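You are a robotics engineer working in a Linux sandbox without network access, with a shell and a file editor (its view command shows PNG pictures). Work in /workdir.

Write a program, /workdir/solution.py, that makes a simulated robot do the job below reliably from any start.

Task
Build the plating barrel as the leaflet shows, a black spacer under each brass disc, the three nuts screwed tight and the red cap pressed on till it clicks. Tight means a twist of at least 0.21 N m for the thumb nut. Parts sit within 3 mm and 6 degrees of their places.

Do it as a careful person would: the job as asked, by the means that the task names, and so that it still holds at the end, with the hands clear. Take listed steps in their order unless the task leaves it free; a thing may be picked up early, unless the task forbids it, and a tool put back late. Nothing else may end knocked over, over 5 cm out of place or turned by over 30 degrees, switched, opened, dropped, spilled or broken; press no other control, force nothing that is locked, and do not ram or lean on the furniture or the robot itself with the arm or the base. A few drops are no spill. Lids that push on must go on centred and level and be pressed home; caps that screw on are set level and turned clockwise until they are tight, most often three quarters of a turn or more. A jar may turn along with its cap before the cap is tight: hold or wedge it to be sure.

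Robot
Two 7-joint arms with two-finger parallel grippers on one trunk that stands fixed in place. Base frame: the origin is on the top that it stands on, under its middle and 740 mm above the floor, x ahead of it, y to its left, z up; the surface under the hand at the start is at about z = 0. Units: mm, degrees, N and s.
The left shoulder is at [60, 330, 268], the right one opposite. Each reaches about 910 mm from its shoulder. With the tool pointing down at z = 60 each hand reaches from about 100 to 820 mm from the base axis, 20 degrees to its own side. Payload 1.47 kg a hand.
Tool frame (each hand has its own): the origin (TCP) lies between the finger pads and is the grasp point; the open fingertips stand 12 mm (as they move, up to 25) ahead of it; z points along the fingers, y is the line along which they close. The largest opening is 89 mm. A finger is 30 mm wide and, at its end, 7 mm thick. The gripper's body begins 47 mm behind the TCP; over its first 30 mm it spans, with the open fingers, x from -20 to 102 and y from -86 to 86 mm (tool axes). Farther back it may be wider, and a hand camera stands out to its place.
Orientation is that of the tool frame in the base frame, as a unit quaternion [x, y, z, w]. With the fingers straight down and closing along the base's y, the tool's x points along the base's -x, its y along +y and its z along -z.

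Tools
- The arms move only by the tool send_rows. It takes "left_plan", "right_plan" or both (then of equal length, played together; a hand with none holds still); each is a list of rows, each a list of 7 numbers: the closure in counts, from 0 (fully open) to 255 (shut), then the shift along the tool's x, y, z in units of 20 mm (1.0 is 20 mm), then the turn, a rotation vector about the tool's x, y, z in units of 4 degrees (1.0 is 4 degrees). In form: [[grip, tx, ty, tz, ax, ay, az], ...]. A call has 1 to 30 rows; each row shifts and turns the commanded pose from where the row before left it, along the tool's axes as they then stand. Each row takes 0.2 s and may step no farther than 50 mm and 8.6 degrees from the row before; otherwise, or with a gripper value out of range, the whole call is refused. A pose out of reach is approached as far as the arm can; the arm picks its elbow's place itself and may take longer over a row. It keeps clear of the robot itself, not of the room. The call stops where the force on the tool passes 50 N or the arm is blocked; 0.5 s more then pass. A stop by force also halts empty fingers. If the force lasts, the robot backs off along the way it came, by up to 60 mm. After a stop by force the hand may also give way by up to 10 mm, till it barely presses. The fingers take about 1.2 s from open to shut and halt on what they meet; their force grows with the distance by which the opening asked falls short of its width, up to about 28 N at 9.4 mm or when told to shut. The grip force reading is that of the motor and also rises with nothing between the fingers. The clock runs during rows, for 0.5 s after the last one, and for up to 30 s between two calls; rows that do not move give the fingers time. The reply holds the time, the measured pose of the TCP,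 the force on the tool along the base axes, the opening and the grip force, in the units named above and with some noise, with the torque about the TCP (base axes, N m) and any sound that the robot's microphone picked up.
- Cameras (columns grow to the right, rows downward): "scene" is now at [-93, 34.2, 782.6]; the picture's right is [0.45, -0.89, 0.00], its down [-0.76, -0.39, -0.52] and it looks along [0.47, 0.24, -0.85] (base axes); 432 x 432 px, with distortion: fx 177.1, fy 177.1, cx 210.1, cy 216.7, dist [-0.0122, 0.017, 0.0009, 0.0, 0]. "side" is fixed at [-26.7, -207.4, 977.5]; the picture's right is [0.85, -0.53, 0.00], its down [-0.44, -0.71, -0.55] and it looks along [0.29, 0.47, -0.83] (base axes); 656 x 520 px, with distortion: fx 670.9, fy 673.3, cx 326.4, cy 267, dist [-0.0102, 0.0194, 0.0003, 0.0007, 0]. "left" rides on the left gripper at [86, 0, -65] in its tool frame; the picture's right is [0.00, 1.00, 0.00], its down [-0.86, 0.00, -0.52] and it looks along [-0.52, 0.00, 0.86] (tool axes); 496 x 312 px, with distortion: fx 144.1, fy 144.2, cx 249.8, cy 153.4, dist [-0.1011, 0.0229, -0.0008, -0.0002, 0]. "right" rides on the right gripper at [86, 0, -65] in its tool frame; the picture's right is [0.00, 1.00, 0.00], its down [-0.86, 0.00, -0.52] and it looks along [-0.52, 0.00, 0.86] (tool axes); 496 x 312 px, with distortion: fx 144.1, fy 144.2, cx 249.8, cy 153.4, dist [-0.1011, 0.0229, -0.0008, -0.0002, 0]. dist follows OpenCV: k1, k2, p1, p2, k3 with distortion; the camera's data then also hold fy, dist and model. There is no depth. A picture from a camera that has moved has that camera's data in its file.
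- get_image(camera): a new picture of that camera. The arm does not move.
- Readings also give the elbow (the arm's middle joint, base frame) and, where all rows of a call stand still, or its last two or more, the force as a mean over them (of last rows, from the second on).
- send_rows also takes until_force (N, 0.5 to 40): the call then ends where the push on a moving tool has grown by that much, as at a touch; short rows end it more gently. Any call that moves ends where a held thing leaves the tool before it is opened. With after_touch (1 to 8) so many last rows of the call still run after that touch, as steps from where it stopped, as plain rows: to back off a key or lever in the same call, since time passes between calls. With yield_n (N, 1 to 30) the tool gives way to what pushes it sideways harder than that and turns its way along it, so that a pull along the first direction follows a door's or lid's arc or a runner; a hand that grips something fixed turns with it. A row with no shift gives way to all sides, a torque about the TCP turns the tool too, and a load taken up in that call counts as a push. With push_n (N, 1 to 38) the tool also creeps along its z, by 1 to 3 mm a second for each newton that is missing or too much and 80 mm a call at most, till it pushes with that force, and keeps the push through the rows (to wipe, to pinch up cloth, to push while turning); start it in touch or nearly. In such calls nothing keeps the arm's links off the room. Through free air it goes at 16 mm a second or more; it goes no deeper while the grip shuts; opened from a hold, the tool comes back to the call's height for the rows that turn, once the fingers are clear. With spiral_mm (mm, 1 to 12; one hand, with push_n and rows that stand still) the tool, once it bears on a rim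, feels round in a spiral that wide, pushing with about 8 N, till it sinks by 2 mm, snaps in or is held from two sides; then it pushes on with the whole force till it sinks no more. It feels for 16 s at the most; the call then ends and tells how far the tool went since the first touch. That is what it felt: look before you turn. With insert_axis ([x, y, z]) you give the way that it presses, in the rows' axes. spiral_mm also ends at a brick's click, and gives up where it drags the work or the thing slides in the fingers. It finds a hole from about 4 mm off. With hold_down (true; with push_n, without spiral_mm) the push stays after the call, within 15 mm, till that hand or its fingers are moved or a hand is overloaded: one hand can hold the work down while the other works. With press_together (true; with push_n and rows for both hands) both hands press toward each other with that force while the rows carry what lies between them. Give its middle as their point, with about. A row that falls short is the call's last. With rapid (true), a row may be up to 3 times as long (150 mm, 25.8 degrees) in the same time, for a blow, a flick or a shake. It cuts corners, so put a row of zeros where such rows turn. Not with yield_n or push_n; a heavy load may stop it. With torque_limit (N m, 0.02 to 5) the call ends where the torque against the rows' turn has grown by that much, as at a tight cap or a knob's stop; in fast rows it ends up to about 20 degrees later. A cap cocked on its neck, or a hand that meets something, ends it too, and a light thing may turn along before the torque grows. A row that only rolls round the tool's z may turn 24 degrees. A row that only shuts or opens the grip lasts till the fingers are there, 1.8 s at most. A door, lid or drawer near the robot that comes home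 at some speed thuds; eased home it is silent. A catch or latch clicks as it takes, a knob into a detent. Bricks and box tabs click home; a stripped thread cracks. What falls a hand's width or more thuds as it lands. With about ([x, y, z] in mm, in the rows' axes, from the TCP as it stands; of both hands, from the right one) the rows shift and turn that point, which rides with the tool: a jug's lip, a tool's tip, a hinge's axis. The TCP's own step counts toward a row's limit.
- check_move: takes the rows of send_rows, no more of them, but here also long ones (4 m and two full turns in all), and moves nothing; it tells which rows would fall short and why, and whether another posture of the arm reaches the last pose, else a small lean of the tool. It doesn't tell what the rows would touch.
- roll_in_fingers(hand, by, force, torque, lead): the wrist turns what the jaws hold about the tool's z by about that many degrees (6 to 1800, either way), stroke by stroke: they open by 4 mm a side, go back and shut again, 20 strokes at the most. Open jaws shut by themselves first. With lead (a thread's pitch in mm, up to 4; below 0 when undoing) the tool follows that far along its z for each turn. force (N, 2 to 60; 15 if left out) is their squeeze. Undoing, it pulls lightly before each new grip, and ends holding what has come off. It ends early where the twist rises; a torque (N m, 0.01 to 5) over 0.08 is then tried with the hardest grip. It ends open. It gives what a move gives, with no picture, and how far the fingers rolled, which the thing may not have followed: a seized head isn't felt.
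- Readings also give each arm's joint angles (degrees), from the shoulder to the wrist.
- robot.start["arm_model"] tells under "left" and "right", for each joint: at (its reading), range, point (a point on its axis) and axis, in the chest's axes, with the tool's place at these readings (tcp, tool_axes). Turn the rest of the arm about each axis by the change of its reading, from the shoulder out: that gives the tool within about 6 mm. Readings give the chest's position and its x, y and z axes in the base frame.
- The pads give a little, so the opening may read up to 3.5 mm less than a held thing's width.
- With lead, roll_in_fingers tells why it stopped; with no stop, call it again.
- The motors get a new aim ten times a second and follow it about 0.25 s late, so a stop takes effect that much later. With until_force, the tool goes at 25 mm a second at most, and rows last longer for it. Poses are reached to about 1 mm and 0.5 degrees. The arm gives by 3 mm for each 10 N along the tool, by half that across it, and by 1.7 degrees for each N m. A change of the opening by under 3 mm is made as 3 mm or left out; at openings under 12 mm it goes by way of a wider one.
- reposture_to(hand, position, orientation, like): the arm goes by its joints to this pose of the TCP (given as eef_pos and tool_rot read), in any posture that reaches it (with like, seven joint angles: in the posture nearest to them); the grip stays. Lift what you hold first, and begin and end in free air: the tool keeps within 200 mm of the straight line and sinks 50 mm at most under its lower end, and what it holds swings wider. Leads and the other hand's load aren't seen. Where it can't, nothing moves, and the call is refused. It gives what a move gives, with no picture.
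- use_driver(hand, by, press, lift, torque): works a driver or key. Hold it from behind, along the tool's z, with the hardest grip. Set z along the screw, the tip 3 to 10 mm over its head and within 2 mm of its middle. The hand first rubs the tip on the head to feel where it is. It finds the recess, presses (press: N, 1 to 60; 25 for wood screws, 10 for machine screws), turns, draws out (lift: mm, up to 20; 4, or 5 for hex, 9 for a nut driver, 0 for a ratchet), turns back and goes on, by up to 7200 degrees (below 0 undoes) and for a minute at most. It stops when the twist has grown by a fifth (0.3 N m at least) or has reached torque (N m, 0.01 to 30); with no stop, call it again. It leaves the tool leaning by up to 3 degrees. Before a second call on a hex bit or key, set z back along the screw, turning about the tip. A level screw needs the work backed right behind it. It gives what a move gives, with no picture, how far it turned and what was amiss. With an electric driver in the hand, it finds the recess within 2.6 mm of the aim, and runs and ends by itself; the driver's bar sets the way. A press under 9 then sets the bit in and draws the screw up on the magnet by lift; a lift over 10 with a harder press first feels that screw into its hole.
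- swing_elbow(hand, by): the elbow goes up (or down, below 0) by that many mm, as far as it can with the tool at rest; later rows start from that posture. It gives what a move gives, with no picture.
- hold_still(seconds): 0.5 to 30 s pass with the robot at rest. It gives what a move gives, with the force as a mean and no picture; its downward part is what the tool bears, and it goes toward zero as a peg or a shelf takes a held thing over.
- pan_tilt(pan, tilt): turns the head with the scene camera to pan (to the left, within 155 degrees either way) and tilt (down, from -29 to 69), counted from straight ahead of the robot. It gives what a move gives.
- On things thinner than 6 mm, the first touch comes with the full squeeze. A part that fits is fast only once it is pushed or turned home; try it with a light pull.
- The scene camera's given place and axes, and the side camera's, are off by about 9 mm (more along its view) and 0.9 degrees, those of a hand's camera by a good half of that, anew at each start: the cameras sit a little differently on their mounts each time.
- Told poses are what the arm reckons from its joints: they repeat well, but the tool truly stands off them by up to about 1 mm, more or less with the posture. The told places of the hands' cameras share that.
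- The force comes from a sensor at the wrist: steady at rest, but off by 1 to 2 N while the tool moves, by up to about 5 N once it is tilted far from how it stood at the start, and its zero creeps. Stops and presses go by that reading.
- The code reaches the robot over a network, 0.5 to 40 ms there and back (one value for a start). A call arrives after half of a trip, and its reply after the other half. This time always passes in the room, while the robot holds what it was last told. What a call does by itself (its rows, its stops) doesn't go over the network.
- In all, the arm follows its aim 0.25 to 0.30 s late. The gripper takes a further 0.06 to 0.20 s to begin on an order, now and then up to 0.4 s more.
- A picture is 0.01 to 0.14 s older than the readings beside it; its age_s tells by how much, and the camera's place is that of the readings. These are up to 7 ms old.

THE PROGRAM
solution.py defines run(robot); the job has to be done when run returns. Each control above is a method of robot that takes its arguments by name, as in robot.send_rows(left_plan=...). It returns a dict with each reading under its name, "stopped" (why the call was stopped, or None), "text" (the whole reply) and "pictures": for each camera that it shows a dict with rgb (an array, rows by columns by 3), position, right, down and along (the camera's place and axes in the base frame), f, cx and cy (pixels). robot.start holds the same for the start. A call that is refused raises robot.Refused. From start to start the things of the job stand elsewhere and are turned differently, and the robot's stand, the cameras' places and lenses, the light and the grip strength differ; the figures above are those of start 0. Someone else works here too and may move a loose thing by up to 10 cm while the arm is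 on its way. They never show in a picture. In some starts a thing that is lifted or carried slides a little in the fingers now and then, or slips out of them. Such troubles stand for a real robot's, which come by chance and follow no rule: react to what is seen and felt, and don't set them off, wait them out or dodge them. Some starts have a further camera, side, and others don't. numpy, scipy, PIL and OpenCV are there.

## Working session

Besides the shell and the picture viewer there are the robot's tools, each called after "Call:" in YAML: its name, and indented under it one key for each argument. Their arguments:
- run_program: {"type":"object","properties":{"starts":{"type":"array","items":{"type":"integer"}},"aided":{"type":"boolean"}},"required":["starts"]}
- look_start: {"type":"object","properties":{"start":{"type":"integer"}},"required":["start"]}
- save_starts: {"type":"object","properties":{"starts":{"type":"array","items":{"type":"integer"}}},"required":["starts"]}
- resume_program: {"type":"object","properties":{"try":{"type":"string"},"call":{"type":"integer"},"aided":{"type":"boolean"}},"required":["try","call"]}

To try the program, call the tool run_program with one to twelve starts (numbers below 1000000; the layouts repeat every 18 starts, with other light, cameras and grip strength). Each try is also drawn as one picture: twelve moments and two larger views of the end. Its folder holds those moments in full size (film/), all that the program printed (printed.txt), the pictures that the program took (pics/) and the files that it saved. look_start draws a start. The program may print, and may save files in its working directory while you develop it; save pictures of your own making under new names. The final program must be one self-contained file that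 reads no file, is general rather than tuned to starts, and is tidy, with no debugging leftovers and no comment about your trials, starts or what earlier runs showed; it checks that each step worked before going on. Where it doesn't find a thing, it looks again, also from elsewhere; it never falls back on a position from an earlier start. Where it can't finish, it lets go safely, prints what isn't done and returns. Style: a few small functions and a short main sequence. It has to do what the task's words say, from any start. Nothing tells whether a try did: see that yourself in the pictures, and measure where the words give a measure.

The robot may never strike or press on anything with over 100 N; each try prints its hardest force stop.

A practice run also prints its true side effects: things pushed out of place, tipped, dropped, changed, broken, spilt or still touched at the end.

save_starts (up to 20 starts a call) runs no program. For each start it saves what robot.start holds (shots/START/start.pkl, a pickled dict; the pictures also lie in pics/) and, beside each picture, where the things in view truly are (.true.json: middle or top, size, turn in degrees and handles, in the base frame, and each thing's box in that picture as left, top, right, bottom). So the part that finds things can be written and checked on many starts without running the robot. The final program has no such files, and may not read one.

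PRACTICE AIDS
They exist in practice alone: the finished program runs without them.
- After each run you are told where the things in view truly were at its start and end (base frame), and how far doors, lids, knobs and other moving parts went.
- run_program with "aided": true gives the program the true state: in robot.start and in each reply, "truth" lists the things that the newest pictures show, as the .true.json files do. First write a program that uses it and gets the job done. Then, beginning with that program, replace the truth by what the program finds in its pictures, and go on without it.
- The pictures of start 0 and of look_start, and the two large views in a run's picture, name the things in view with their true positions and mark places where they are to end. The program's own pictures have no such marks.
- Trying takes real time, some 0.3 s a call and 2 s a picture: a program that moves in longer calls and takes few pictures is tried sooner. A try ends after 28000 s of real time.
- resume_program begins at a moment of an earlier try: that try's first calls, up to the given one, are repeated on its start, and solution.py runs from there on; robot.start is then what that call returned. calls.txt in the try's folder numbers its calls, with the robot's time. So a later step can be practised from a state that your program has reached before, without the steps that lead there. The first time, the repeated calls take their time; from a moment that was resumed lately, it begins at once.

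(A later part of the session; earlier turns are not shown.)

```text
truly, at the end (base frame, mm): barrel gear wheel middle [290.0, 40.0, 65.0], turned -90.0 degrees; punched panel middle [172.0, 209.0, 53.0], turned -84.0 degrees; punched panel middle [206.0, 212.0, 53.0], turned -84.0 degrees; punched panel middle [240.0, 216.0, 53.0], turned -84.0 degrees; punched panel middle [274.0, 220.0, 53.0], turned -84.0 degrees; punched panel middle [308.0, 223.0, 53.0], turned -84.0 degrees; punched panel middle [341.0, 227.0, 53.0], turned -84.0 degrees; contact rod middle [374.0, -138.0, 74.0], turned -92.0 degrees; spacer middle [131.0, 39.0, 8.0], turned 73.0 degrees; contact disc middle [421.0, -45.0, 4.0], turned 73.0 degrees; spacer middle [184.0, -26.0, 8.0], turned 159.0 degrees; contact disc middle [459.0, -311.0, 4.0], turned -21.0 degrees; spacer middle [246.0, -246.0, 26.0], turned -92.0 degrees; contact disc middle [308.0, -248.0, 22.0], turned -92.0 degrees; end plate middle [273.0, 399.0, 12.0], turned 63.0 degrees; bearing bush middle [94.0, -33.0, 11.0], turned 124.0 degrees
Traceback (most recent call last):
  File "solution.py", line 1665, in run
    try: _run(Spy(robot))
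         ~~~~^^^^^^^^^^^^
  File "solution.py", line 1691, in _run
    b=Bench(robot); persist(b,Bench.survey); DEV['rng']=rng=np.random.default_rng(int(abs(b.wheel.pose[0]*100)))
                    ~~~~~~~^^^^^^^^^^^^^^^^
  File "solution.py", line 1653, in persist
    log('STEP',DEV['step'],step.__name__,*details)
    ~~~^^^^^^^^^^^^^^^^^^^^^^^^^^^^^^^^^^^^^^^^^^^
  File "solution.py", line 1555, in log
    with open('log.txt','a') as f: print(f"{DEV['t']:6.1f} #{DEV['n']}",*a,file=f)
                                   ~~~~~^^^^^^^^^^^^^^^^^^^^^^^^^^^^^^^^^^^^^^^^^^
TypeError: print() got an unexpected keyword argument 'file'

During handling of the above exception, another exception occurred:

Traceback (most recent call last):
  File "solution.py", line 1666, in run
    except Exception: log(traceback.format_exc()); print(traceback.format_exc()[-600:])
                      ~~~^^^^^^^^^^^^^^^^^^^^^^^^
  File "solution.py", line 1555, in log
    with open('log.txt','a') as f: print(f"{DEV['t']:6.1f} #{DEV['n']}",*a,file=f)
                                   ~~~~~^^^^^^^^^^^^^^^^^^^^^^^^^^^^^^^^^^^^^^^^^^
TypeError: print() got an unexpected keyword argument 'file'

start 5: the program crashed; ended at 0 s after 0 calls; force stops 0; side effects: none; picture: runs/043_start5/film.png
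truly, at the start (base frame, mm): barrel gear wheel middle [259.0, 144.0, 65.0], turned 44.0 degrees; punched panel middle [196.0, 330.0, 53.0], turned -90.0 degrees; punched panel middle [230.0, 330.0, 53.0], turned -90.0 degrees; punched panel middle [264.0, 330.0, 53.0], turned -90.0 degrees; punched panel middle [298.0, 330.0, 53.0], turned -90.0 degrees; punched panel middle [332.0, 330.0, 53.0], turned -90.0 degrees; punched panel middle [366.0, 330.0, 53.0], turned -90.0 degrees; contact rod middle [366.0, -42.0, 74.0], turned -88.0 degrees; spacer middle [437.0, -52.0, 8.0], turned 141.0 degrees; contact disc middle [406.0, 229.0, 4.0], turned 97.0 degrees; spacer middle [244.0, -104.0, 26.0], turned -88.0 degrees; contact disc middle [144.0, -7.0, 4.0], turned -28.0 degrees; spacer middle [247.0, -160.0, 26.0], turned -88.0 degrees; contact disc middle [309.0, -157.0, 22.0], turned -88.0 degrees; end plate middle [331.0, 494.0, 12.0], turned 36.0 degrees; bearing bush middle [417.0, 104.0, 11.0], turned 130.0 degrees
truly, at the end (base frame, mm): barrel gear wheel middle [259.0, 144.0, 65.0], turned 44.0 degrees; punched panel middle [196.0, 330.0, 53.0], turned -90.0 degrees; punched panel middle [230.0, 330.0, 53.0], turned -90.0 degrees; punched panel middle [264.0, 330.0, 53.0], turned -90.0 degrees; punched panel middle [298.0, 330.0, 53.0], turned -90.0 degrees; punched panel middle [332.0, 330.0, 53.0], turned -90.0 degrees; punched panel middle [366.0, 330.0, 53.0], turned -90.0 degrees; contact rod middle [366.0, -42.0, 74.0], turned -88.0 degrees; spacer middle [437.0, -52.0, 8.0], turned 141.0 degrees; contact disc middle [406.0, 229.0, 4.0], turned 97.0 degrees; spacer middle [244.0, -104.0, 26.0], turned -88.0 degrees; contact disc middle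 [144.0, -7.0, 4.0], turned -28.0 degrees; spacer middle [247.0, -160.0, 26.0], turned -88.0 degrees; contact disc middle [309.0, -157.0, 22.0], turned -88.0 degrees; end plate middle [331.0, 494.0, 12.0], turned 36.0 degrees; bearing bush middle [417.0, 104.0, 11.0], turned 130.0 degrees
Traceback (most recent call last):
  File "solution.py", line 1665, in run
    try: _run(Spy(robot))
         ~~~~^^^^^^^^^^^^
  File "solution.py", line 1691, in _run
    b=Bench(robot); persist(b,Bench.survey); DEV['rng']=rng=np.random.default_rng(int(abs(b.wheel.pose[0]*100)))
                    ~~~~~~~^^^^^^^^^^^^^^^^
  File "solution.py", line 1653, in persist
    log('STEP',DEV['step'],step.__name__,*details)
    ~~~^^^^^^^^^^^^^^^^^^^^^^^^^^^^^^^^^^^^^^^^^^^
  File "solution.py", line 1555, in log
    with open('log.txt','a') as f: print(f"{DEV['t']:6.1f} #{DEV['n']}",*a,file=f)
                                   ~~~~~^^^^^^^^^^^^^^^^^^^^^^^^^^^^^^^^^^^^^^^^^^
TypeError: print() got an unexpected keyword argument 'file'

During handling of the above exception, another exception occurred:

Traceback (most recent call last):
  File "solution.py", line 1666, in run
    except Exception: log(traceback.format_exc()); print(traceback.format_exc()[-600:])
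                      ~~~^^^^^^^^^^^^^^^^^^^^^^^^
  File "solution.py", line 1555, in log
    with open('log.txt','a') as f: print(f"{DEV['t']:6.1f} #{DEV['n']}",*a,file=f)
                                   ~~~~~^^^^^^^^^^^^^^^^^^^^^^^^^^^^^^^^^^^^^^^^^^
TypeError: print() got an unexpected keyword argument 'file'

start 6: the program crashed; ended at 0 s after 0 calls; force stops 0; side effects: none; picture: runs/043_start6/film.png
truly, at the start (base frame, mm): barrel gear wheel middle [245.0, 95.0, 65.0], turned -93.0 degrees; punched panel middle [181.0, 251.0, 53.0], turned -86.0 degrees; punched panel middle [215.0, 253.0, 53.0], turned -86.0 degrees; punched panel middle [249.0, 256.0, 53.0], turned -86.0 degrees; punched panel middle [282.0, 258.0, 53.0], turned -86.0 degrees; punched panel middle [316.0, 261.0, 53.0], turned -86.0 degrees; punched panel middle [350.0, 264.0, 53.0], turned -86.0 degrees; contact rod middle [318.0, -89.0, 74.0], turned -91.0 degrees; spacer middle [104.0, -81.0, 8.0], turned 108.0 degrees; contact disc middle [423.0, -180.0, 4.0], turned -142.0 degrees; spacer middle [101.0, 145.0, 8.0], turned 155.0 degrees; contact disc middle [256.0, -145.0, 22.0], turned -91.0 degrees; spacer middle [97.0, -224.0, 8.0], turned -26.0 degrees; contact disc middle [383.0, 15.0, 4.0], turned 115.0 degrees; end plate middle [360.0, 472.0, 12.0], turned -62.0 degrees; bearing bush middle [391.0, -84.0, 11.0], turned -157.0 degrees
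truly, at the end (base frame, mm): barrel gear wheel middle [245.0, 95.0, 65.0], turned -93.0 degrees; punched panel middle [181.0, 251.0, 53.0], turned -86.0 degrees; punched panel middle [215.0, 253.0, 53.0], turned -86.0 degrees; punched panel middle [249.0, 256.0, 53.0], turned -86.0 degrees; punched panel middle [282.0, 258.0, 53.0], turned -86.0 degrees; punched panel middle [316.0, 261.0, 53.0], turned -86.0 degrees; punched panel middle [350.0, 264.0, 53.0], turned -86.0 degrees; contact rod middle [318.0, -89.0, 74.0], turned -91.0 degrees; spacer middle [104.0, -81.0, 8.0], turned 108.0 degrees; contact disc middle [423.0, -180.0, 4.0], turned -142.0 degrees; spacer middle [101.0, 145.0, 8.0], turned 155.0 degrees; contact disc middle [256.0, -145.0, 22.0], turned -91.0 degrees; spacer middle [97.0, -224.0, 8.0], turned -26.0 degrees; contact disc middle [383.0, 15.0, 4.0], turned 115.0 degrees; end plate middle [360.0, 472.0, 12.0], turned -62.0 degrees; bearing bush middle [391.0, -84.0, 11.0], turned -157.0 degrees
Traceback (most recent call last):
  File "solution.py", line 1665, in run
    try: _run(Spy(robot))
         ~~~~^^^^^^^^^^^^
  File "solution.py", line 1691, in _run
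    b=Bench(robot); persist(b,Bench.survey); DEV['rng']=rng=np.random.default_rng(int(abs(b.wheel.pose[0]*100)))
                    ~~~~~~~^^^^^^^^^^^^^^^^
  File "solution.py", line 1653, in persist
    log('STEP',DEV['step'],step.__name__,*details)
    ~~~^^^^^^^^^^^^^^^^^^^^^^^^^^^^^^^^^^^^^^^^^^^
  File "solution.py", line 1555, in log
    with open('log.txt','a') as f: print(f"{DEV['t']:6.1f} #{DEV['n']}",*a,file=f)
                                   ~~~~~^^^^^^^^^^^^^^^^^^^^^^^^^^^^^^^^^^^^^^^^^^
TypeError: print() got an unexpected keyword argument 'file'

During handling of the above exception, another exception occurred:

Traceback (most recent call last):
  File "solution.py", line 1666, in run
    except Exception: log(traceback.format_exc()); print(traceback.format_exc()[-600:])
                      ~~~^^^^^^^^^^^^^^^^^^^^^^^^
  File "solution.py", line 1555, in log
    with open('log.txt','a') as f: print(f"{DEV['t']:6.1f} #{DEV['n']}",*a,file=f)
                                   ~~~~~^^^^^^^^^^^^^^^^^^^^^^^^^^^^^^^^^^^^^^^^^^
TypeError: print() got an unexpected keyword argument 'file'

start 7: the program crashed; ended at 0 s after 0 calls; force stops 0; side effects: none; picture: runs/043_start7/film.png
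truly, at the start (base frame, mm): barrel gear wheel middle [194.0, 47.0, 65.0], turned 119.0 degrees; punched panel middle [244.0, 208.0, 53.0], turned -87.0 degrees; punched panel middle [278.0, 209.0, 53.0], turned -87.0 degrees; punched panel middle [312.0, 211.0, 53.0], turned -87.0 degrees; punched panel middle [345.0, 213.0, 53.0], turned -87.0 degrees; punched panel middle [379.0, 215.0, 53.0], turned -87.0 degrees; punched panel middle [413.0, 217.0, 53.0], turned -87.0 degrees; contact rod middle [363.0, -121.0, 74.0], turned -93.0 degrees; spacer middle [425.0, -156.0, 8.0], turned 99.0 degrees; contact disc middle [414.0, -18.0, 4.0], turned -111.0 degrees; spacer middle [152.0, -127.0, 8.0], turned -9.0 degrees; contact disc middle [476.0, -247.0, 4.0], turned 152.0 degrees; spacer middle [426.0, -94.0, 8.0], turned -163.0 degrees; contact disc middle [461.0, -310.0, 4.0], turned -132.0 degrees; end plate middle [364.0, 376.0, 12.0], turned 57.0 degrees; bearing bush middle [150.0, -221.0, 11.0], turned -3.0 degrees
truly, at the end (base frame, mm): barrel gear wheel middle [194.0, 47.0, 65.0], turned 119.0 degrees; punched panel middle [244.0, 208.0, 53.0], turned -87.0 degrees; punched panel middle [278.0, 209.0, 53.0], turned -87.0 degrees; punched panel middle [312.0, 211.0, 53.0], turned -87.0 degrees; punched panel middle [345.0, 213.0, 53.0], turned -87.0 degrees; punched panel middle [379.0, 215.0, 53.0], turned -87.0 degrees; punched panel middle [413.0, 217.0, 53.0], turned -87.0 degrees; contact rod middle [363.0, -121.0, 74.0], turned -93.0 degrees; spacer middle [425.0, -156.0, 8.0], turned 99.0 degrees; contact disc middle [414.0, -18.0, 4.0], turned -111.0 degrees; spacer middle [152.0, -127.0, 8.0], turned -9.0 degrees; contact disc middle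 [476.0, -247.0, 4.0], turned 152.0 degrees; spacer middle [426.0, -94.0, 8.0], turned -163.0 degrees; contact disc middle [461.0, -310.0, 4.0], turned -132.0 degrees; end plate middle [364.0, 376.0, 12.0], turned 57.0 degrees; bearing bush middle [150.0, -221.0, 11.0], turned -3.0 degrees
Traceback (most recent call last):
  File "solution.py", line 1665, in run
    try: _run(Spy(robot))
         ~~~~^^^^^^^^^^^^
  File "solution.py", line 1691, in _run
    b=Bench(robot); persist(b,Bench.survey); DEV['rng']=rng=np.random.default_rng(int(abs(b.wheel.pose[0]*100)))
                    ~~~~~~~^^^^^^^^^^^^^^^^
  File "solution.py", line 1653, in persist
    log('STEP',DEV['step'],step.__name__,*details)
    ~~~^^^^^^^^^^^^^^^^^^^^^^^^^^^^^^^^^^^^^^^^^^^
  File "solution.py", line 1555, in log
    with open('log.txt','a') as f: print(f"{DEV['t']:6.1f} #{DEV['n']}",*a,file=f)
                                   ~~~~~^^^^^^^^^^^^^^^^^^^^^^^^^^^^^^^^^^^^^^^^^^
TypeError: print() got an unexpected keyword argument 'file'

During handling of the above exception, another exception occurred:

Traceback (most recent call last):
  File "solution.py", line 1666, in run
    except Exception: log(traceback.format_exc()); print(traceback.format_exc()[-600:])
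                      ~~~^^^^^^^^^^^^^^^^^^^^^^^^
  File "solution.py", line 1555, in log
    with open('log.txt','a') as f: print(f"{DEV['t']:6.1f} #{DEV['n']}",*a,file=f)
                                   ~~~~~^^^^^^^^^^^^^^^^^^^^^^^^^^^^^^^^^^^^^^^^^^
TypeError: print() got an unexpected keyword argument 'file'

start 8: the program crashed; ended at 0 s after 0 calls; force stops 0; side effects: none; picture: runs/043_start8/film.png
truly, at the start (base frame, mm): barrel gear wheel middle [280.0, 144.0, 65.0], turned 6.0 degrees; punched panel middle [231.0, 290.0, 53.0], turned -86.0 degrees; punched panel middle [265.0, 293.0, 53.0], turned -86.0 degrees; punched panel middle [299.0, 295.0, 53.0], turned -86.0 degrees; punched panel middle [333.0, 298.0, 53.0], turned -86.0 degrees; punched panel middle [367.0, 300.0, 53.0], turned -86.0 degrees; punched panel middle [401.0, 303.0, 53.0], turned -86.0 degrees; contact rod middle [297.0, -29.0, 74.0], turned -76.0 degrees; spacer middle [423.0, -45.0, 8.0], turned -100.0 degrees; contact disc middle [142.0, 157.0, 4.0], turned -131.0 degrees; spacer middle [439.0, -143.0, 8.0], turned 55.0 degrees; contact disc middle [250.0, -99.0, 22.0], turned -76.0 degrees; spacer middle [428.0, 47.0, 8.0], turned -172.0 degrees; contact disc middle [263.0, -153.0, 22.0], turned -76.0 degrees; end plate middle [508.0, 462.0, 12.0], turned -44.0 degrees; bearing bush middle [310.0, -84.0, 17.0], turned -76.0 degrees
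truly, at the end (base frame, mm): barrel gear wheel middle [280.0, 144.0, 65.0], turned 6.0 degrees; punched panel middle [231.0, 290.0, 53.0], turned -86.0 degrees; punched panel middle [265.0, 293.0, 53.0], turned -86.0 degrees; punched panel middle [299.0, 295.0, 53.0], turned -86.0 degrees; punched panel middle [333.0, 298.0, 53.0], turned -86.0 degrees; punched panel middle [367.0, 300.0, 53.0], turned -86.0 degrees; punched panel middle [401.0, 303.0, 53.0], turned -86.0 degrees; contact rod middle [297.0, -29.0, 74.0], turned -76.0 degrees; spacer middle [423.0, -45.0, 8.0], turned -100.0 degrees; contact disc middle [142.0, 157.0, 4.0], turned -131.0 degrees; spacer middle [439.0, -143.0, 8.0], turned 55.0 degrees; contact disc middle [250.0, -99.0, 22.0], turned -76.0 degrees; spacer middle [428.0, 47.0, 8.0], turned -172.0 degrees; contact disc middle [263.0, -153.0, 22.0], turned -76.0 degrees; end plate middle [508.0, 462.0, 12.0], turned -44.0 degrees; bearing bush middle [310.0, -84.0, 17.0], turned -76.0 degrees
Traceback (most recent call last):
  File "solution.py", line 1665, in run
    try: _run(Spy(robot))
         ~~~~^^^^^^^^^^^^
  File "solution.py", line 1691, in _run
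    b=Bench(robot); persist(b,Bench.survey); DEV['rng']=rng=np.random.default_rng(int(abs(b.wheel.pose[0]*100)))
                    ~~~~~~~^^^^^^^^^^^^^^^^
  File "solution.py", line 1653, in persist
    log('STEP',DEV['step'],step.__name__,*details)
    ~~~^^^^^^^^^^^^^^^^^^^^^^^^^^^^^^^^^^^^^^^^^^^
  File "solution.py", line 1555, in log
    with open('log.txt','a') as f: print(f"{DEV['t']:6.1f} #{DEV['n']}",*a,file=f)
                                   ~~~~~^^^^^^^^^^^^^^^^^^^^^^^^^^^^^^^^^^^^^^^^^^
TypeError: print() got an unexpected keyword argument 'file'

During handling of the above exception, another exception occurred:

Traceback (most recent call last):
  File "solution.py", line 1666, in run
    except Exception: log(traceback.format_exc()); print(traceback.format_exc()[-600:])
                      ~~~^^^^^^^^^^^^^^^^^^^^^^^^
  File "solution.py", line 1555, in log
    with open('log.txt','a') as f: print(f"{DEV['t']:6.1f} #{DEV['n']}",*a,file=f)
                                   ~~~~~^^^^^^^^^^^^^^^^^^^^^^^^^^^^^^^^^^^^^^^^^^
TypeError: print() got an unexpected keyword argument 'file'

start 9: the program crashed; ended at 0 s after 0 calls; force stops 0; side effects: none; picture: runs/043_start9/film.png
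truly, at the start (base frame, mm): barrel gear wheel middle [241.0, 252.0, 65.0], turned 95.0 degrees; punched panel middle [180.0, 413.0, 53.0], turned -84.0 degrees; punched panel middle [213.0, 416.0, 53.0], turned -84.0 degrees; punched panel middle [247.0, 420.0, 53.0], turned -84.0 degrees; punched panel middle [281.0, 423.0, 53.0], turned -84.0 degrees; punched panel middle [315.0, 427.0, 53.0], turned -84.0 degrees; punched panel middle [349.0, 430.0, 53.0], turned -84.0 degrees; contact rod middle [352.0, 52.0, 74.0], turned -90.0 degrees; spacer middle [443.0, 82.0, 8.0], turned -35.0 degrees; contact disc middle [151.0, 94.0, 4.0], turned 55.0 degrees; spacer middle [137.0, 36.0, 8.0], turned 5.0 degrees; contact disc middle [432.0, 128.0, 4.0], turned 94.0 degrees; spacer middle [229.0, -61.0, 26.0], turned -90.0 degrees; contact disc middle [380.0, 219.0, 4.0], turned 82.0 degrees; end plate middle [310.0, 610.0, 12.0], turned -114.0 degrees; bearing bush middle [335.0, 127.0, 11.0], turned 99.0 degrees
truly, at the end (base frame, mm): barrel gear wheel middle [241.0, 252.0, 65.0], turned 95.0 degrees; punched panel middle [180.0, 413.0, 53.0], turned -84.0 degrees; punched panel middle [213.0, 416.0, 53.0], turned -84.0 degrees; punched panel middle [247.0, 420.0, 53.0], turned -84.0 degrees; punched panel middle [281.0, 423.0, 53.0], turned -84.0 degrees; punched panel middle [315.0, 427.0, 53.0], turned -84.0 degrees; punched panel middle [349.0, 430.0, 53.0], turned -84.0 degrees; contact rod middle [352.0, 52.0, 74.0], turned -90.0 degrees; spacer middle [443.0, 82.0, 8.0], turned -35.0 degrees; contact disc middle [151.0, 94.0, 4.0], turned 55.0 degrees; spacer middle [137.0, 36.0, 8.0], turned 5.0 degrees; contact disc middle [432.0, 128.0, 4.0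], turned 94.0 degrees; spacer middle [229.0, -61.0, 26.0], turned -90.0 degrees; contact disc middle [380.0, 219.0, 4.0], turned 82.0 degrees; end plate middle [310.0, 610.0, 12.0], turned -114.0 degrees; bearing bush middle [335.0, 127.0, 11.0], turned 99.0 degrees
Traceback (most recent call last):
  File "solution.py", line 1665, in run
    try: _run(Spy(robot))
         ~~~~^^^^^^^^^^^^
  File "solution.py", line 1691, in _run
    b=Bench(robot); persist(b,Bench.survey); DEV['rng']=rng=np.random.default_rng(int(abs(b.wheel.pose[0]*100)))
                    ~~~~~~~^^^^^^^^^^^^^^^^
  File "solution.py", line 1653, in persist
    log('STEP',DEV['step'],step.__name__,*details)
    ~~~^^^^^^^^^^^^^^^^^^^^^^^^^^^^^^^^^^^^^^^^^^^
  File "solution.py", line 1555, in log
    with open('log.txt','a') as f: print(f"{DEV['t']:6.1f} #{DEV['n']}",*a,file=f)
                                   ~~~~~^^^^^^^^^^^^^^^^^^^^^^^^^^^^^^^^^^^^^^^^^^
TypeError: print() got an unexpected keyword argument 'file'

During handling of the above exception, another exception occurred:

Traceback (most recent call last):
  File "solution.py", line 1666, in run
    except Exception: log(traceback.format_exc()); print(traceback.format_exc()[-600:])
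                      ~~~^^^^^^^^^^^^^^^^^^^^^^^^
  File "solution.py", line 1555, in log
    with open('log.txt','a') as f: print(f"{DEV['t']:6.1f} #{DEV['n']}",*a,file=f)
                                   ~~~~~^^^^^^^^^^^^^^^^^^^^^^^^^^^^^^^^^^^^^^^^^^
TypeError: print() got an unexpected keyword argument 'file'

start 10: the program crashed; ended at 0 s after 0 calls; force stops 0; side effects: none; picture: runs/043_start10/film.png
truly, at the start (base frame, mm): barrel gear wheel middle [308.0, 235.0, 65.0], turned -92.0 degrees; punched panel middle [176.0, 397.0, 53.0], turned -73.0 degrees; punched panel middle [208.0, 407.0, 53.0], turned -73.0 degrees; punched panel middle [241.0, 417.0, 53.0], turned -73.0 degrees; punched panel middle [273.0, 427.0, 53.0], turned -73.0 degrees; punched panel middle [306.0, 437.0, 53.0], turned -73.0 degrees; punched panel middle [338.0, 447.0, 53.0], turned -73.0 degrees; contact rod middle [367.0, 74.0, 74.0], turned -90.0 degrees; spacer middle [472.0, -37.0, 8.0], turned -173.0 degrees; contact disc middle [159.0, 245.0, 4.0], turned 26.0 degrees; spacer middle [142.0, 172.0, 8.0], turned -39.0 degrees; contact disc middle [174.0, 119.0, 4.0], turned -30.0 degrees; spacer middle [324.0, -187.0, 8.0], turned 122.0 degrees; contact disc middle [437.0, 59.0, 4.0], turned 94.0 degrees; end plate middle [416.0, 629.0, 12.0], turned -86.0 degrees; bearing bush middle [439.0, 153.0, 11.0], turned -72.0 degrees
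truly, at the end (base frame, mm): barrel gear wheel middle [308.0, 235.0, 65.0], turned -92.0 degrees; punched panel middle [176.0, 397.0, 53.0], turned -73.0 degrees; punched panel middle [208.0, 407.0, 53.0], turned -73.0 degrees; punched panel middle [241.0, 417.0, 53.0], turned -73.0 degrees; punched panel middle [273.0, 427.0, 53.0], turned -73.0 degrees; punched panel middle [306.0, 437.0, 53.0], turned -73.0 degrees; punched panel middle [338.0, 447.0, 53.0], turned -73.0 degrees; contact rod middle [367.0, 74.0, 74.0], turned -90.0 degrees; spacer middle [472.0, -37.0, 8.0], turned -173.0 degrees; contact disc middle [159.0, 245.0, 4.0], turned 26.0 degrees; spacer middle [142.0, 172.0, 8.0], turned -39.0 degrees; contact disc middle [174.0, 119.0, 4.0], turned -30.0 degrees; spacer middle [324.0, -187.0, 8.0], turned 122.0 degrees; contact disc middle [437.0, 59.0, 4.0], turned 94.0 degrees; end plate middle [416.0, 629.0, 12.0], turned -86.0 degrees; bearing bush middle [439.0, 153.0, 11.0], turned -72.0 degrees
Traceback (most recent call last):
  File "solution.py", line 1665, in run
    try: _run(Spy(robot))
         ~~~~^^^^^^^^^^^^
  File "solution.py", line 1691, in _run
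    b=Bench(robot); persist(b,Bench.survey); DEV['rng']=rng=np.random.default_rng(int(abs(b.wheel.pose[0]*100)))
                    ~~~~~~~^^^^^^^^^^^^^^^^
  File "solution.py", line 1653, in persist
    log('STEP',DEV['step'],step.__name__,*details)
    ~~~^^^^^^^^^^^^^^^^^^^^^^^^^^^^^^^^^^^^^^^^^^^
  File "solution.py", line 1555, in log
    with open('log.txt','a') as f: print(f"{DEV['t']:6.1f} #{DEV['n']}",*a,file=f)
                                   ~~~~~^^^^^^^^^^^^^^^^^^^^^^^^^^^^^^^^^^^^^^^^^^
TypeError: print() got an unexpected keyword argument 'file'

During handling of the above exception, another exception occurred:

Traceback (most recent call last):
  File "solution.py", line 1666, in run
    except Exception: log(traceback.format_exc()); print(traceback.format_exc()[-600:])
                      ~~~^^^^^^^^^^^^^^^^^^^^^^^^
  File "solution.py", line 1555, in log
    with open('log.txt','a') as f: print(f"{DEV['t']:6.1f} #{DEV['n']}",*a,file=f)
                                   ~~~~~^^^^^^^^^^^^^^^^^^^^^^^^^^^^^^^^^^^^^^^^^^
TypeError: print() got an unexpected keyword argument 'file'

start 13: the program crashed; ended at 0 s after 0 calls; force stops 0; side effects: none; picture: runs/043_start13/film.png
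truly, at the start (base frame, mm): barrel gear wheel middle [211.0, -166.0, 65.0], turned 89.0 degrees; punched panel middle [136.0, 39.0, 53.0], turned -110.0 degrees; punched panel middle [168.0, 27.0, 53.0], turned -110.0 degrees; punched panel middle [200.0, 16.0, 53.0], turned -110.0 degrees; punched panel middle [232.0, 4.0, 53.0], turned -110.0 degrees; punched panel middle [264.0, -8.0, 53.0], turned -110.0 degrees; punched panel middle [296.0, -19.0, 53.0], turned -110.0 degrees; contact rod middle [360.0, -334.0, 74.0], turned -92.0 degrees; spacer middle [407.0, -62.0, 8.0], turned 72.0 degrees; contact disc middle [145.0, -489.0, 4.0], turned 87.0 degrees; spacer middle [361.0, -119.0, 8.0], turned 10.0 degrees; contact disc middle [433.0, -330.0, 4.0], turned -6.0 degrees; spacer middle [396.0, -176.0, 8.0], turned 130.0 degrees; contact disc middle [363.0, -243.0, 4.0], turned 14.0 degrees; end plate middle [465.0, 174.0, 12.0], turned -179.0 degrees; bearing bush middle [427.0, -113.0, 11.0], turned 113.0 degrees
truly, at the end (base frame, mm): barrel gear wheel middle [211.0, -166.0, 65.0], turned 89.0 degrees; punched panel middle [136.0, 39.0, 53.0], turned -110.0 degrees; punched panel middle [168.0, 27.0, 53.0], turned -110.0 degrees; punched panel middle [200.0, 16.0, 53.0], turned -110.0 degrees; punched panel middle [232.0, 4.0, 53.0], turned -110.0 degrees; punched panel middle [264.0, -8.0, 53.0], turned -110.0 degrees; punched panel middle [296.0, -19.0, 53.0], turned -110.0 degrees; contact rod middle [360.0, -334.0, 74.0], turned -92.0 degrees; spacer middle [407.0, -62.0, 8.0], turned 72.0 degrees; contact disc middle [145.0, -489.0, 4.0], turned 87.0 degrees; spacer middle [361.0, -119.0, 8.0], turned 10.0 degrees; contact disc middle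 [433.0, -330.0, 4.0], turned -6.0 degrees; spacer middle [396.0, -176.0, 8.0], turned 130.0 degrees; contact disc middle [363.0, -243.0, 4.0], turned 14.0 degrees; end plate middle [465.0, 174.0, 12.0], turned -179.0 degrees; bearing bush middle [427.0, -113.0, 11.0], turned 113.0 degrees
Traceback (most recent call last):
  File "solution.py", line 1665, in run
    try: _run(Spy(robot))
         ~~~~^^^^^^^^^^^^
  File "solution.py", line 1691, in _run
    b=Bench(robot); persist(b,Bench.survey); DEV['rng']=rng=np.random.default_rng(int(abs(b.wheel.pose[0]*100)))
                    ~~~~~~~^^^^^^^^^^^^^^^^
  File "solution.py", line 1653, in persist
    log('STEP',DEV['step'],step.__name__,*details)
    ~~~^^^^^^^^^^^^^^^^^^^^^^^^^^^^^^^^^^^^^^^^^^^
  File "solution.py", line 1555, in log
    with open('log.txt','a') as f: print(f"{DEV['t']:6.1f} #{DEV['n']}",*a,file=f)
                                   ~~~~~^^^^^^^^^^^^^^^^^^^^^^^^^^^^^^^^^^^^^^^^^^
TypeError: print() got an unexpected keyword argument 'file'

During handling of the above exception, another exception occurred:

Traceback (most recent call last):
  File "solution.py", line 1666, in run
    except Exception: log(traceback.format_exc()); print(traceback.format_exc()[-600:])
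                      ~~~^^^^^^^^^^^^^^^^^^^^^^^^
  File "solution.py", line 1555, in log
    with open('log.txt','a') as f: print(f"{DEV['t']:6.1f} #{DEV['n']}",*a,file=f)
                                   ~~~~~^^^^^^^^^^^^^^^^^^^^^^^^^^^^^^^^^^^^^^^^^^
TypeError: print() got an unexpected keyword argument 'file'

start 15: the program crashed; ended at 0 s after 0 calls; force stops 0; side effects: none; picture: runs/043_start15/film.png
truly, at the start (base frame, mm): barrel gear wheel middle [264.0, 252.0, 65.0], turned -106.0 degrees; punched panel middle [217.0, 425.0, 53.0], turned -93.0 degrees; punched panel middle [251.0, 424.0, 53.0], turned -93.0 degrees; punched panel middle [285.0, 422.0, 53.0], turned -93.0 degrees; punched panel middle [319.0, 420.0, 53.0], turned -93.0 degrees; punched panel middle [352.0, 418.0, 53.0], turned -93.0 degrees; punched panel middle [386.0, 417.0, 53.0], turned -93.0 degrees; contact rod middle [367.0, 42.0, 74.0], turned -90.0 degrees; spacer middle [134.0, 188.0, 8.0], turned 158.0 degrees; contact disc middle [305.0, 42.0, 22.0], turned -90.0 degrees; spacer middle [426.0, 269.0, 8.0], turned 143.0 degrees; contact disc middle [145.0, 9.0, 4.0], turned 68.0 degrees; spacer middle [387.0, 135.0, 8.0], turned -169.0 degrees; contact disc middle [457.0, -63.0, 4.0], turned 38.0 degrees; end plate middle [232.0, 612.0, 12.0], turned 126.0 degrees; bearing bush middle [525.0, 31.0, 11.0], turned 169.0 degrees
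truly, at the end (base frame, mm): barrel gear wheel middle [264.0, 252.0, 65.0], turned -106.0 degrees; punched panel middle [217.0, 425.0, 53.0], turned -93.0 degrees; punched panel middle [251.0, 424.0, 53.0], turned -93.0 degrees; punched panel middle [285.0, 422.0, 53.0], turned -93.0 degrees; punched panel middle [319.0, 420.0, 53.0], turned -93.0 degrees; punched panel middle [352.0, 418.0, 53.0], turned -93.0 degrees; punched panel middle [386.0, 417.0, 53.0], turned -93.0 degrees; contact rod middle [367.0, 42.0, 74.0], turned -90.0 degrees; spacer middle [134.0, 188.0, 8.0], turned 158.0 degrees; contact disc middle [305.0, 42.0, 22.0], turned -90.0 degrees; spacer middle [426.0, 269.0, 8.0], turned 143.0 degrees; contact disc middle [145.0, 9.0, 4.0], turned 68.0 degrees; spacer middle [387.0, 135.0, 8.0], turned -169.0 degrees; contact disc middle [457.0, -63.0, 4.0], turned 38.0 degrees; end plate middle [232.0, 612.0, 12.0], turned 126.0 degrees; bearing bush middle [525.0, 31.0, 11.0], turned 169.0 degrees
Traceback (most recent call last):
  File "solution.py", line 1665, in run
    try: _run(Spy(robot))
         ~~~~^^^^^^^^^^^^
  File "solution.py", line 1691, in _run
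    b=Bench(robot); persist(b,Bench.survey); DEV['rng']=rng=np.random.default_rng(int(abs(b.wheel.pose[0]*100)))
                    ~~~~~~~^^^^^^^^^^^^^^^^
  File "solution.py", line 1653, in persist
    log('STEP',DEV['step'],step.__name__,*details)
    ~~~^^^^^^^^^^^^^^^^^^^^^^^^^^^^^^^^^^^^^^^^^^^
  File "solution.py", line 1555, in log
    with open('log.txt','a') as f: print(f"{DEV['t']:6.1f} #{DEV['n']}",*a,file=f)
                                   ~~~~~^^^^^^^^^^^^^^^^^^^^^^^^^^^^^^^^^^^^^^^^^^
TypeError: print() got an unexpected keyword argument 'file'

During handling of the above exception, another exception occurred:

Traceback (most recent call last):
  File "solution.py", line 1666, in run
    except Exception: log(traceback.format_exc()); print(traceback.format_exc()[-600:])
                      ~~~^^^^^^^^^^^^^^^^^^^^^^^^
  File "solution.py", line 1555, in log
    with open('log.txt','a') as f: print(f"{DEV['t']:6.1f} #{DEV['n']}",*a,file=f)
                                   ~~~~~^^^^^^^^^^^^^^^^^^^^^^^^^^^^^^^^^^^^^^^^^^
TypeError: print() got an unexpected keyword argument 'file'
```

```bash
cd /workdir && ls src dev | head -150 && wc -l src/*.py && cat dev/x10.py && cat dev/hooks.py
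```

```text
dev:
__pycache__
ba.py
base0.py
build.py
data.py
ed.py
exp.py
geo.py
hooks.py
kin.py
leaf.pkl
lg.sh
lib.py
m0.pkl
m1.pkl
mk.py
mock.py
mot.py
pl.sh
scenes.pkl
src_042
src_before_panel
src_before_recovery
sum.sh
t1.py
t10.py
t11.py
t12.py
t13.py
t14.py
t15.py
t16.py
t17.py
t18.py
t19.py
t2.py
t20.py
t21.py
t22.py
t23.py
t24.py
t25.py
t26.py
t27.py
t28.py
t29.py
t3.py
t30.py
t31.py
t32.py
t33.py
t34.py
t35.py
t36.py
t37.py
t38.py
t39.py
t4.py
t40.py
t41.py
t42.py
t43.py
t44.py
t45.py
t46.py
t47.py
t48.py
t49.py
t5.py
t50.py
t51.py
t52.py
t53.py
t54.py
t55.py
t56.py
t57.py
t58.py
t59.py
t6.py
t60.py
t61.py
t62.py
t63.py
t64.py
t65.py
t66.py
t67.py
t68.py
t69.py
t7.py
t8.py
t9.py
x0left.npy
x1.py
x10.py
x2.py
x3.py
x4.py
x5.py
x6.py
x7.py
x8.py
x9.py

src:
10_head.py
20_arm.py
30_picture.py
35_shapes.py
40_bench.py
50_plan.py
60_handle.py
63_panel.py
65_recover.py
70_steps.py
90_main.py
   57 src/10_head.py
  130 src/20_arm.py
  152 src/30_picture.py
  120 src/35_shapes.py
  261 src/40_bench.py
  124 src/50_plan.py
  260 src/60_handle.py
  180 src/63_panel.py
   72 src/65_recover.py
  123 src/70_steps.py
   48 src/90_main.py
 1527 total
_rise=Arm.rise
def rise(a,z=TRAVEL):
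    b=DEV['bench']; h=b.hold; rng=DEV.get('rng')
    if h and DEV.get('drop') and not h.thing.kind.turns and z==TRAVEL and a.grip==255 and a.pos[2]<250:
        DEV['drop']=0; rot=a.rot
        if rng.random()<0.65:
            a.slide(at_height(a.pos,rng.uniform(a.pos[2],290)),a.rot@turn(rng.normal(0,1.5,3))); top=h.pose(); a.fingers(h.width+4)
        else:
            _rise(a); rows=a.rows(at_height(b.wheel.pose,290),step=40); cut=rng.integers(0,max(1,len(rows)-2)); rows=rows[:cut+3]; top=h.pose()
            for r in rows[cut:]: r[0]=float((88.8-h.width-6)/0.35)
            a.send(rows); a.grip=rows[-1][0]
        log('DROPPED',h.thing.name,top,a.pos); a.slide(at_height(a.pos,290),rot); a.fingers(0)
    _rise(a,z)
Arm.rise=rise
def trial(b,drop,*step):
    DEV['drop']=drop; t0=DEV['t']
    try: persist(b,*step); drop and print('ok',step[0].__name__[4:],int(DEV['t']-t0)); return True
    except (GiveUp,b.arms[0].robot.Refused) as e:
        print('FAIL',step[0].__name__[4:],e,int(DEV['t']-t0))
        if b.hold: let_go(b)
def _run(robot):
    b=Bench(robot); persist(b,Bench.survey); DEV['rng']=rng=np.random.default_rng(int(abs(b.wheel.pose[0]*100)))
    if not trial(b,0,fit_rod): return
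    k=rng.integers(0,4); ok=True
    for i,a in enumerate(SLOTS):
        if not trial(b,i in(k,5),fit_panel,a): ok=False; break
    for step in [(fit_plate,),(fit_nut,0),(fit_bush,),(fit_cap,)]:
        if DEV['t']>900 or not trial(b,1,*step): break
    b.working.park()

_print=print
def print(*a):
    if not str(a[0]).startswith('Trouble'): _print(*a)
# executed after src in the same namespace: logging for development runs
import time,pickle,traceback,functools
np.set_printoptions(suppress=True,precision=1,linewidth=200)
DEV=dict(t=0,n=0,truth=None,pics=[])
def log(*a):
    with open('log.txt','a') as f: print(f"{DEV['t']:6.1f} #{DEV['n']}",*a,file=f)
def short(rep):
    s=rep.get('stopped') or ''
    s='FORCE' if 'as much as was asked' in s else 'LEFT' if 'left the tool' in s else 'TORQUE' if 'torque grew' in s else s[:120]
    return s+' '.join(l[:200] for l in rep['text'].split('\n') if 'short' in l and not l.startswith('stopped'))
class Spy:
    def __init__(s,robot): s.r=robot; s.start=robot.start; s.Refused=robot.Refused
    def __getattr__(s,name):
        f=getattr(s.r,name)
        def g(**k):
            DEV['n']+=1
            try: rep=f(**k)
            except s.Refused as e:
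                DEV['n']-=1; log('  refused',name,str(e)[:150]); raise
            DEV['t']=rep.get('time',DEV['t'])
            if rep.get('truth') is not None and name=='get_image': DEV['truth']=rep['truth']
            if name=='check_move':
                if 'fall short' in rep['text']: log('  short',rep['text'][:160].replace('\n',' '))
            elif name!='get_image':
                h=k.get('hand') or ('left' if 'left_plan' in k else 'right' if 'right_plan' in k else DEV['bench'].working.side)
                with open('moves.txt','a') as o: print(f"{DEV['t']:6.1f} #{DEV['n']}",name[:4],h[0],np.array(rep[h+'_eef_pos']),'F',np.array(rep[h+'_contact_force']),'T',rep[h+'_torque'],'op',rep[h+'_opening'],rep[h+'_finger_force'],{a:b for a,b in k.items() if a in('until_force','push_n','torque_limit')} or '',rep.get('heard') or '',short(rep),file=o)
                if short(rep) or rep.get('heard'): log('  !',h[0],np.array(rep[h+'_eef_pos']),'F',np.array(rep[h+'_contact_force']),'T',rep[h+'_torque'],'op',rep[h+'_opening'],rep.get('heard') or '',short(rep))
            return rep
        return g
def true_near(name,pose):
    T=DEV['truth']
    if not T: return None
    T=T['things'] if isinstance(T,dict) else T
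    c=[t for t in T if name.split()[-1] in t['name']]
    if not c: return None
    t=min(c,key=lambda t:np.linalg.norm(np.array(t['centre'])-pose[:3]))
    return np.array([*t['centre'][:2],t['foot_top_z'][0],t['yaw'],t['tilt']],float)
_look=Arm.look
def look(self):
    p=_look(self); hold=DEV['bench'].hold; tag=[f.name for f in traceback.extract_stack()[-3:-1]]
    rec=dict(n=DEV['n'],side=self.side,pos=self.pos,rot=self.rot,opening=float(self.opening),mount=self.mount,tag=tag,truth=DEV['truth'],
      things=[(t.name,t.pose.copy()) for t in DEV['bench'].things] if 'bench' in DEV else [],hold=None)
    if hold is not None and self.grip==255:
        rec['hold']=(hold.thing.name,hold.pose(),hold.lean); t=true_near(hold.thing.name,hold.pose())
        if t is not None: log('  inhand',hold.thing.name,'true-est(tool)',(t[:3]-hold.pose()[:3])@self.rot,'tilt',t[4],'op',self.opening)
    DEV['pics'].append(rec); pickle.dump(DEV['pics'],open('pics.pkl','wb')); p.n=len(DEV['pics'])
    return p
Arm.look=look
def after(owner,name,fn):
    f=owner[name] if isinstance(owner,dict) else getattr(owner,name)
    @functools.wraps(f)
    def g(*a,**k):
        r=f(*a,**k); fn(r,*a,**k); return r
    if isinstance(owner,dict): owner[name]=g
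    else: setattr(owner,name,g)
G_=globals()
after(G_,'pick',lambda r,b,*a:log('  held',b.hold.thing.name,b.hold.width))
after(Bench,'__init__',lambda r,s,*a:DEV.update(bench=s))
after(Bench,'survey',lambda r,s:log('survey',*[f"{t.name}{t.pose.astype(int)}" for t in s.things[3:] if t.name!='panel'],[a.mount for a in s.arms]))
after(G_,'hover',lambda r,*a:log('hover',r.thing.name,r.arm.side[0],r.thing.pose[:3].astype(int),f"h={wrap(r.heading):.0f} lean={r.lean} cost={r.cost:.1f}"))
after(G_,'search',lambda r,*a,**k:DEV.update(score=r[1]))
after(G_,'fit',lambda r,*a,**k:DEV.update(support=r[1],fit=r[0]))
_locate=locate
def locate(bench,thing,pictures,*a,**k):
    old=thing.pose.copy()
    try: _locate(bench,thing,pictures,*a,**k)
    finally:
        t=true_near(thing.name,DEV['fit'])
        log('  locate',thing.name,f"pic{pictures[0].n}",'moved',(DEV['fit']-old)[[0,1,3]],f"score {DEV['score']:.2f} support {DEV['support']:.2f}",'' if t is None else f"err {wrap(DEV['fit']-t[:4],60)[[0,1,3]]}")
after(G_,'scan',lambda r,p,*a:log('  scan',f"pic{p.n} shift {r[0]:.1f} score {r[1]:.2f}"))
after(Hold,'measure',lambda r,s,p:log('  offset',s.thing.name,s.offset))
after(Hold,'touches',lambda r,s,z:log('  touches',s.offset))
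after(G_,'tighten',lambda r,a,rest,tw:log(f"  tighten {r} {' '.join(f'{t:.2f}' for t in tw)} rest {rest:.2f} z {a.pos[2]:.1f}"))
after(G_,'sweep',lambda r,*a:log('  sweep',np.array(r)))
after(G_,'shows',lambda r,p,t:log('  shows',t.name,f"pic{p.n} {DEV['score']:.2f}+{DEV['support']:.2f} dz {DEV['fit'][2]-t.pose[2]:.1f}",'true',true_near(t.name,t.pose)))
after(Bench,'find_again',lambda r,s,t:log('FOUND',t.name,t.pose,f"true {true_near(t.name,t.pose)}"))
after(G_,'judge',lambda r,ps,s,e:log('JUDGE',s.name,s.pose.astype(int),f'pics{[p.n for p in ps]} ->',r[0],r[1],f'{r[2]:.2f}','true',true_near(r[0],r[1])))
def true_panel(m):
    T=DEV['truth']
    if not T: return None
    T=T['things'] if isinstance(T,dict) else T
    c=[t for t in T if 'panel' in t['name']]
    if not c: return None
    t=min(c,key=lambda t:np.linalg.norm(np.array(t['centre'])-m)); return np.array([*t['centre'],t['yaw'],t['tilt']],float)
after(G_,'spot_panel',lambda r,b,ps:log('SPOT',f'pics{ps[0].n}-{ps[-1].n}',r[0],'up',(abs(r[1][2])*100).astype(int),f'yaw {bearing(r[1][:,2]):.0f} score {r[2]:.2f} true',true_panel(r[0])))
after(G_,'draw_out',lambda r,b,o,w:log('DRAW',r,'of',w))
after(G_,'leave',lambda r,*a:r and log('DRAW not: left lying'))
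after(G_,'set_aside',lambda r,b,*a:log('ASIDE',b.things[-1].name,b.things[-1].pose))
_ginit=GiveUp.__init__
def _gi(s,*a): _ginit(s,*a); log('GIVEUP',*a)
GiveUp.__init__=_gi
_init=Trouble.__init__
def _ti(s,*a): _init(s,*a); log('TROUBLE',*a,[f.name for f in traceback.extract_stack()[-5:-1]])
Trouble.__init__=_ti
RESUME=None
_persist=persist
def persist(bench,step,*details):
    DEV['step']=DEV.get('step',-1)+1
    if RESUME:
        if DEV['step']==0: restore(bench,*RESUME)
        if DEV['step']<RESUME[1]: return
        if DEV['step']>RESUME[2]: raise GiveUp('dev stop')
    elif DEV['step']==0: pickle.dump({k:bench.arms[0].robot.start[k] for k in('arm_model','chest position')},open('model.pkl','wb'))
    log('STEP',DEV['step'],step.__name__,*details)
    if DEV['step']: pickle.dump(dict(things=[(t.name,t.pose,t.shape) for t in bench.things],dragged=bench.dragged,mounts=[a.mount for a in bench.arms],grips=[a.grip for a in bench.arms],working=bench.arms.index(bench.working)),open(f"step{DEV['step']}.pkl",'wb'))
    return _persist(bench,step,*details)
def restore(bench,run,step,last):
    S=pickle.load(open(f'/workdir/runs/{run}/step{step}.pkl','rb')); bench.things=[]
    for name,pose,shape in S['things']: t=Thing(name,pose); t.shape=shape if name=='wheel' else t.shape; bench.things.append(t)
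    bench.wheel=bench.named('wheel')[0]; bench.rod_hole=bench.named('tray')[0].at(-84,62,9); bench.dragged=S.get('dragged',np.zeros(3)); bench.handle=None if step<2 else ('rod',2) if step<15 else ('rod',32) if step<19 else ('bush',119.5); bench.wheel.solids=bench.wheel.solids+[(0,0,76,135)]*(step>14); bench.working=bench.arms[S['working']]; bench.filled=list(SLOTS[:max(0,step-8)])
    for a,m,g in zip(bench.arms,S['mounts'],S['grips']): a.mount,a.grip=m,g
_run=run
def run(robot):
    if RESUME:
        M=pickle.load(open(f'/workdir/runs/{RESUME[0]}/model.pkl','rb')); robot.start.update(M); pickle.dump(M,open('model.pkl','wb'))
    try: _run(Spy(robot))
    except Exception: log(traceback.format_exc()); print(traceback.format_exc()[-600:])
    log('end cpu',time.process_time())
```

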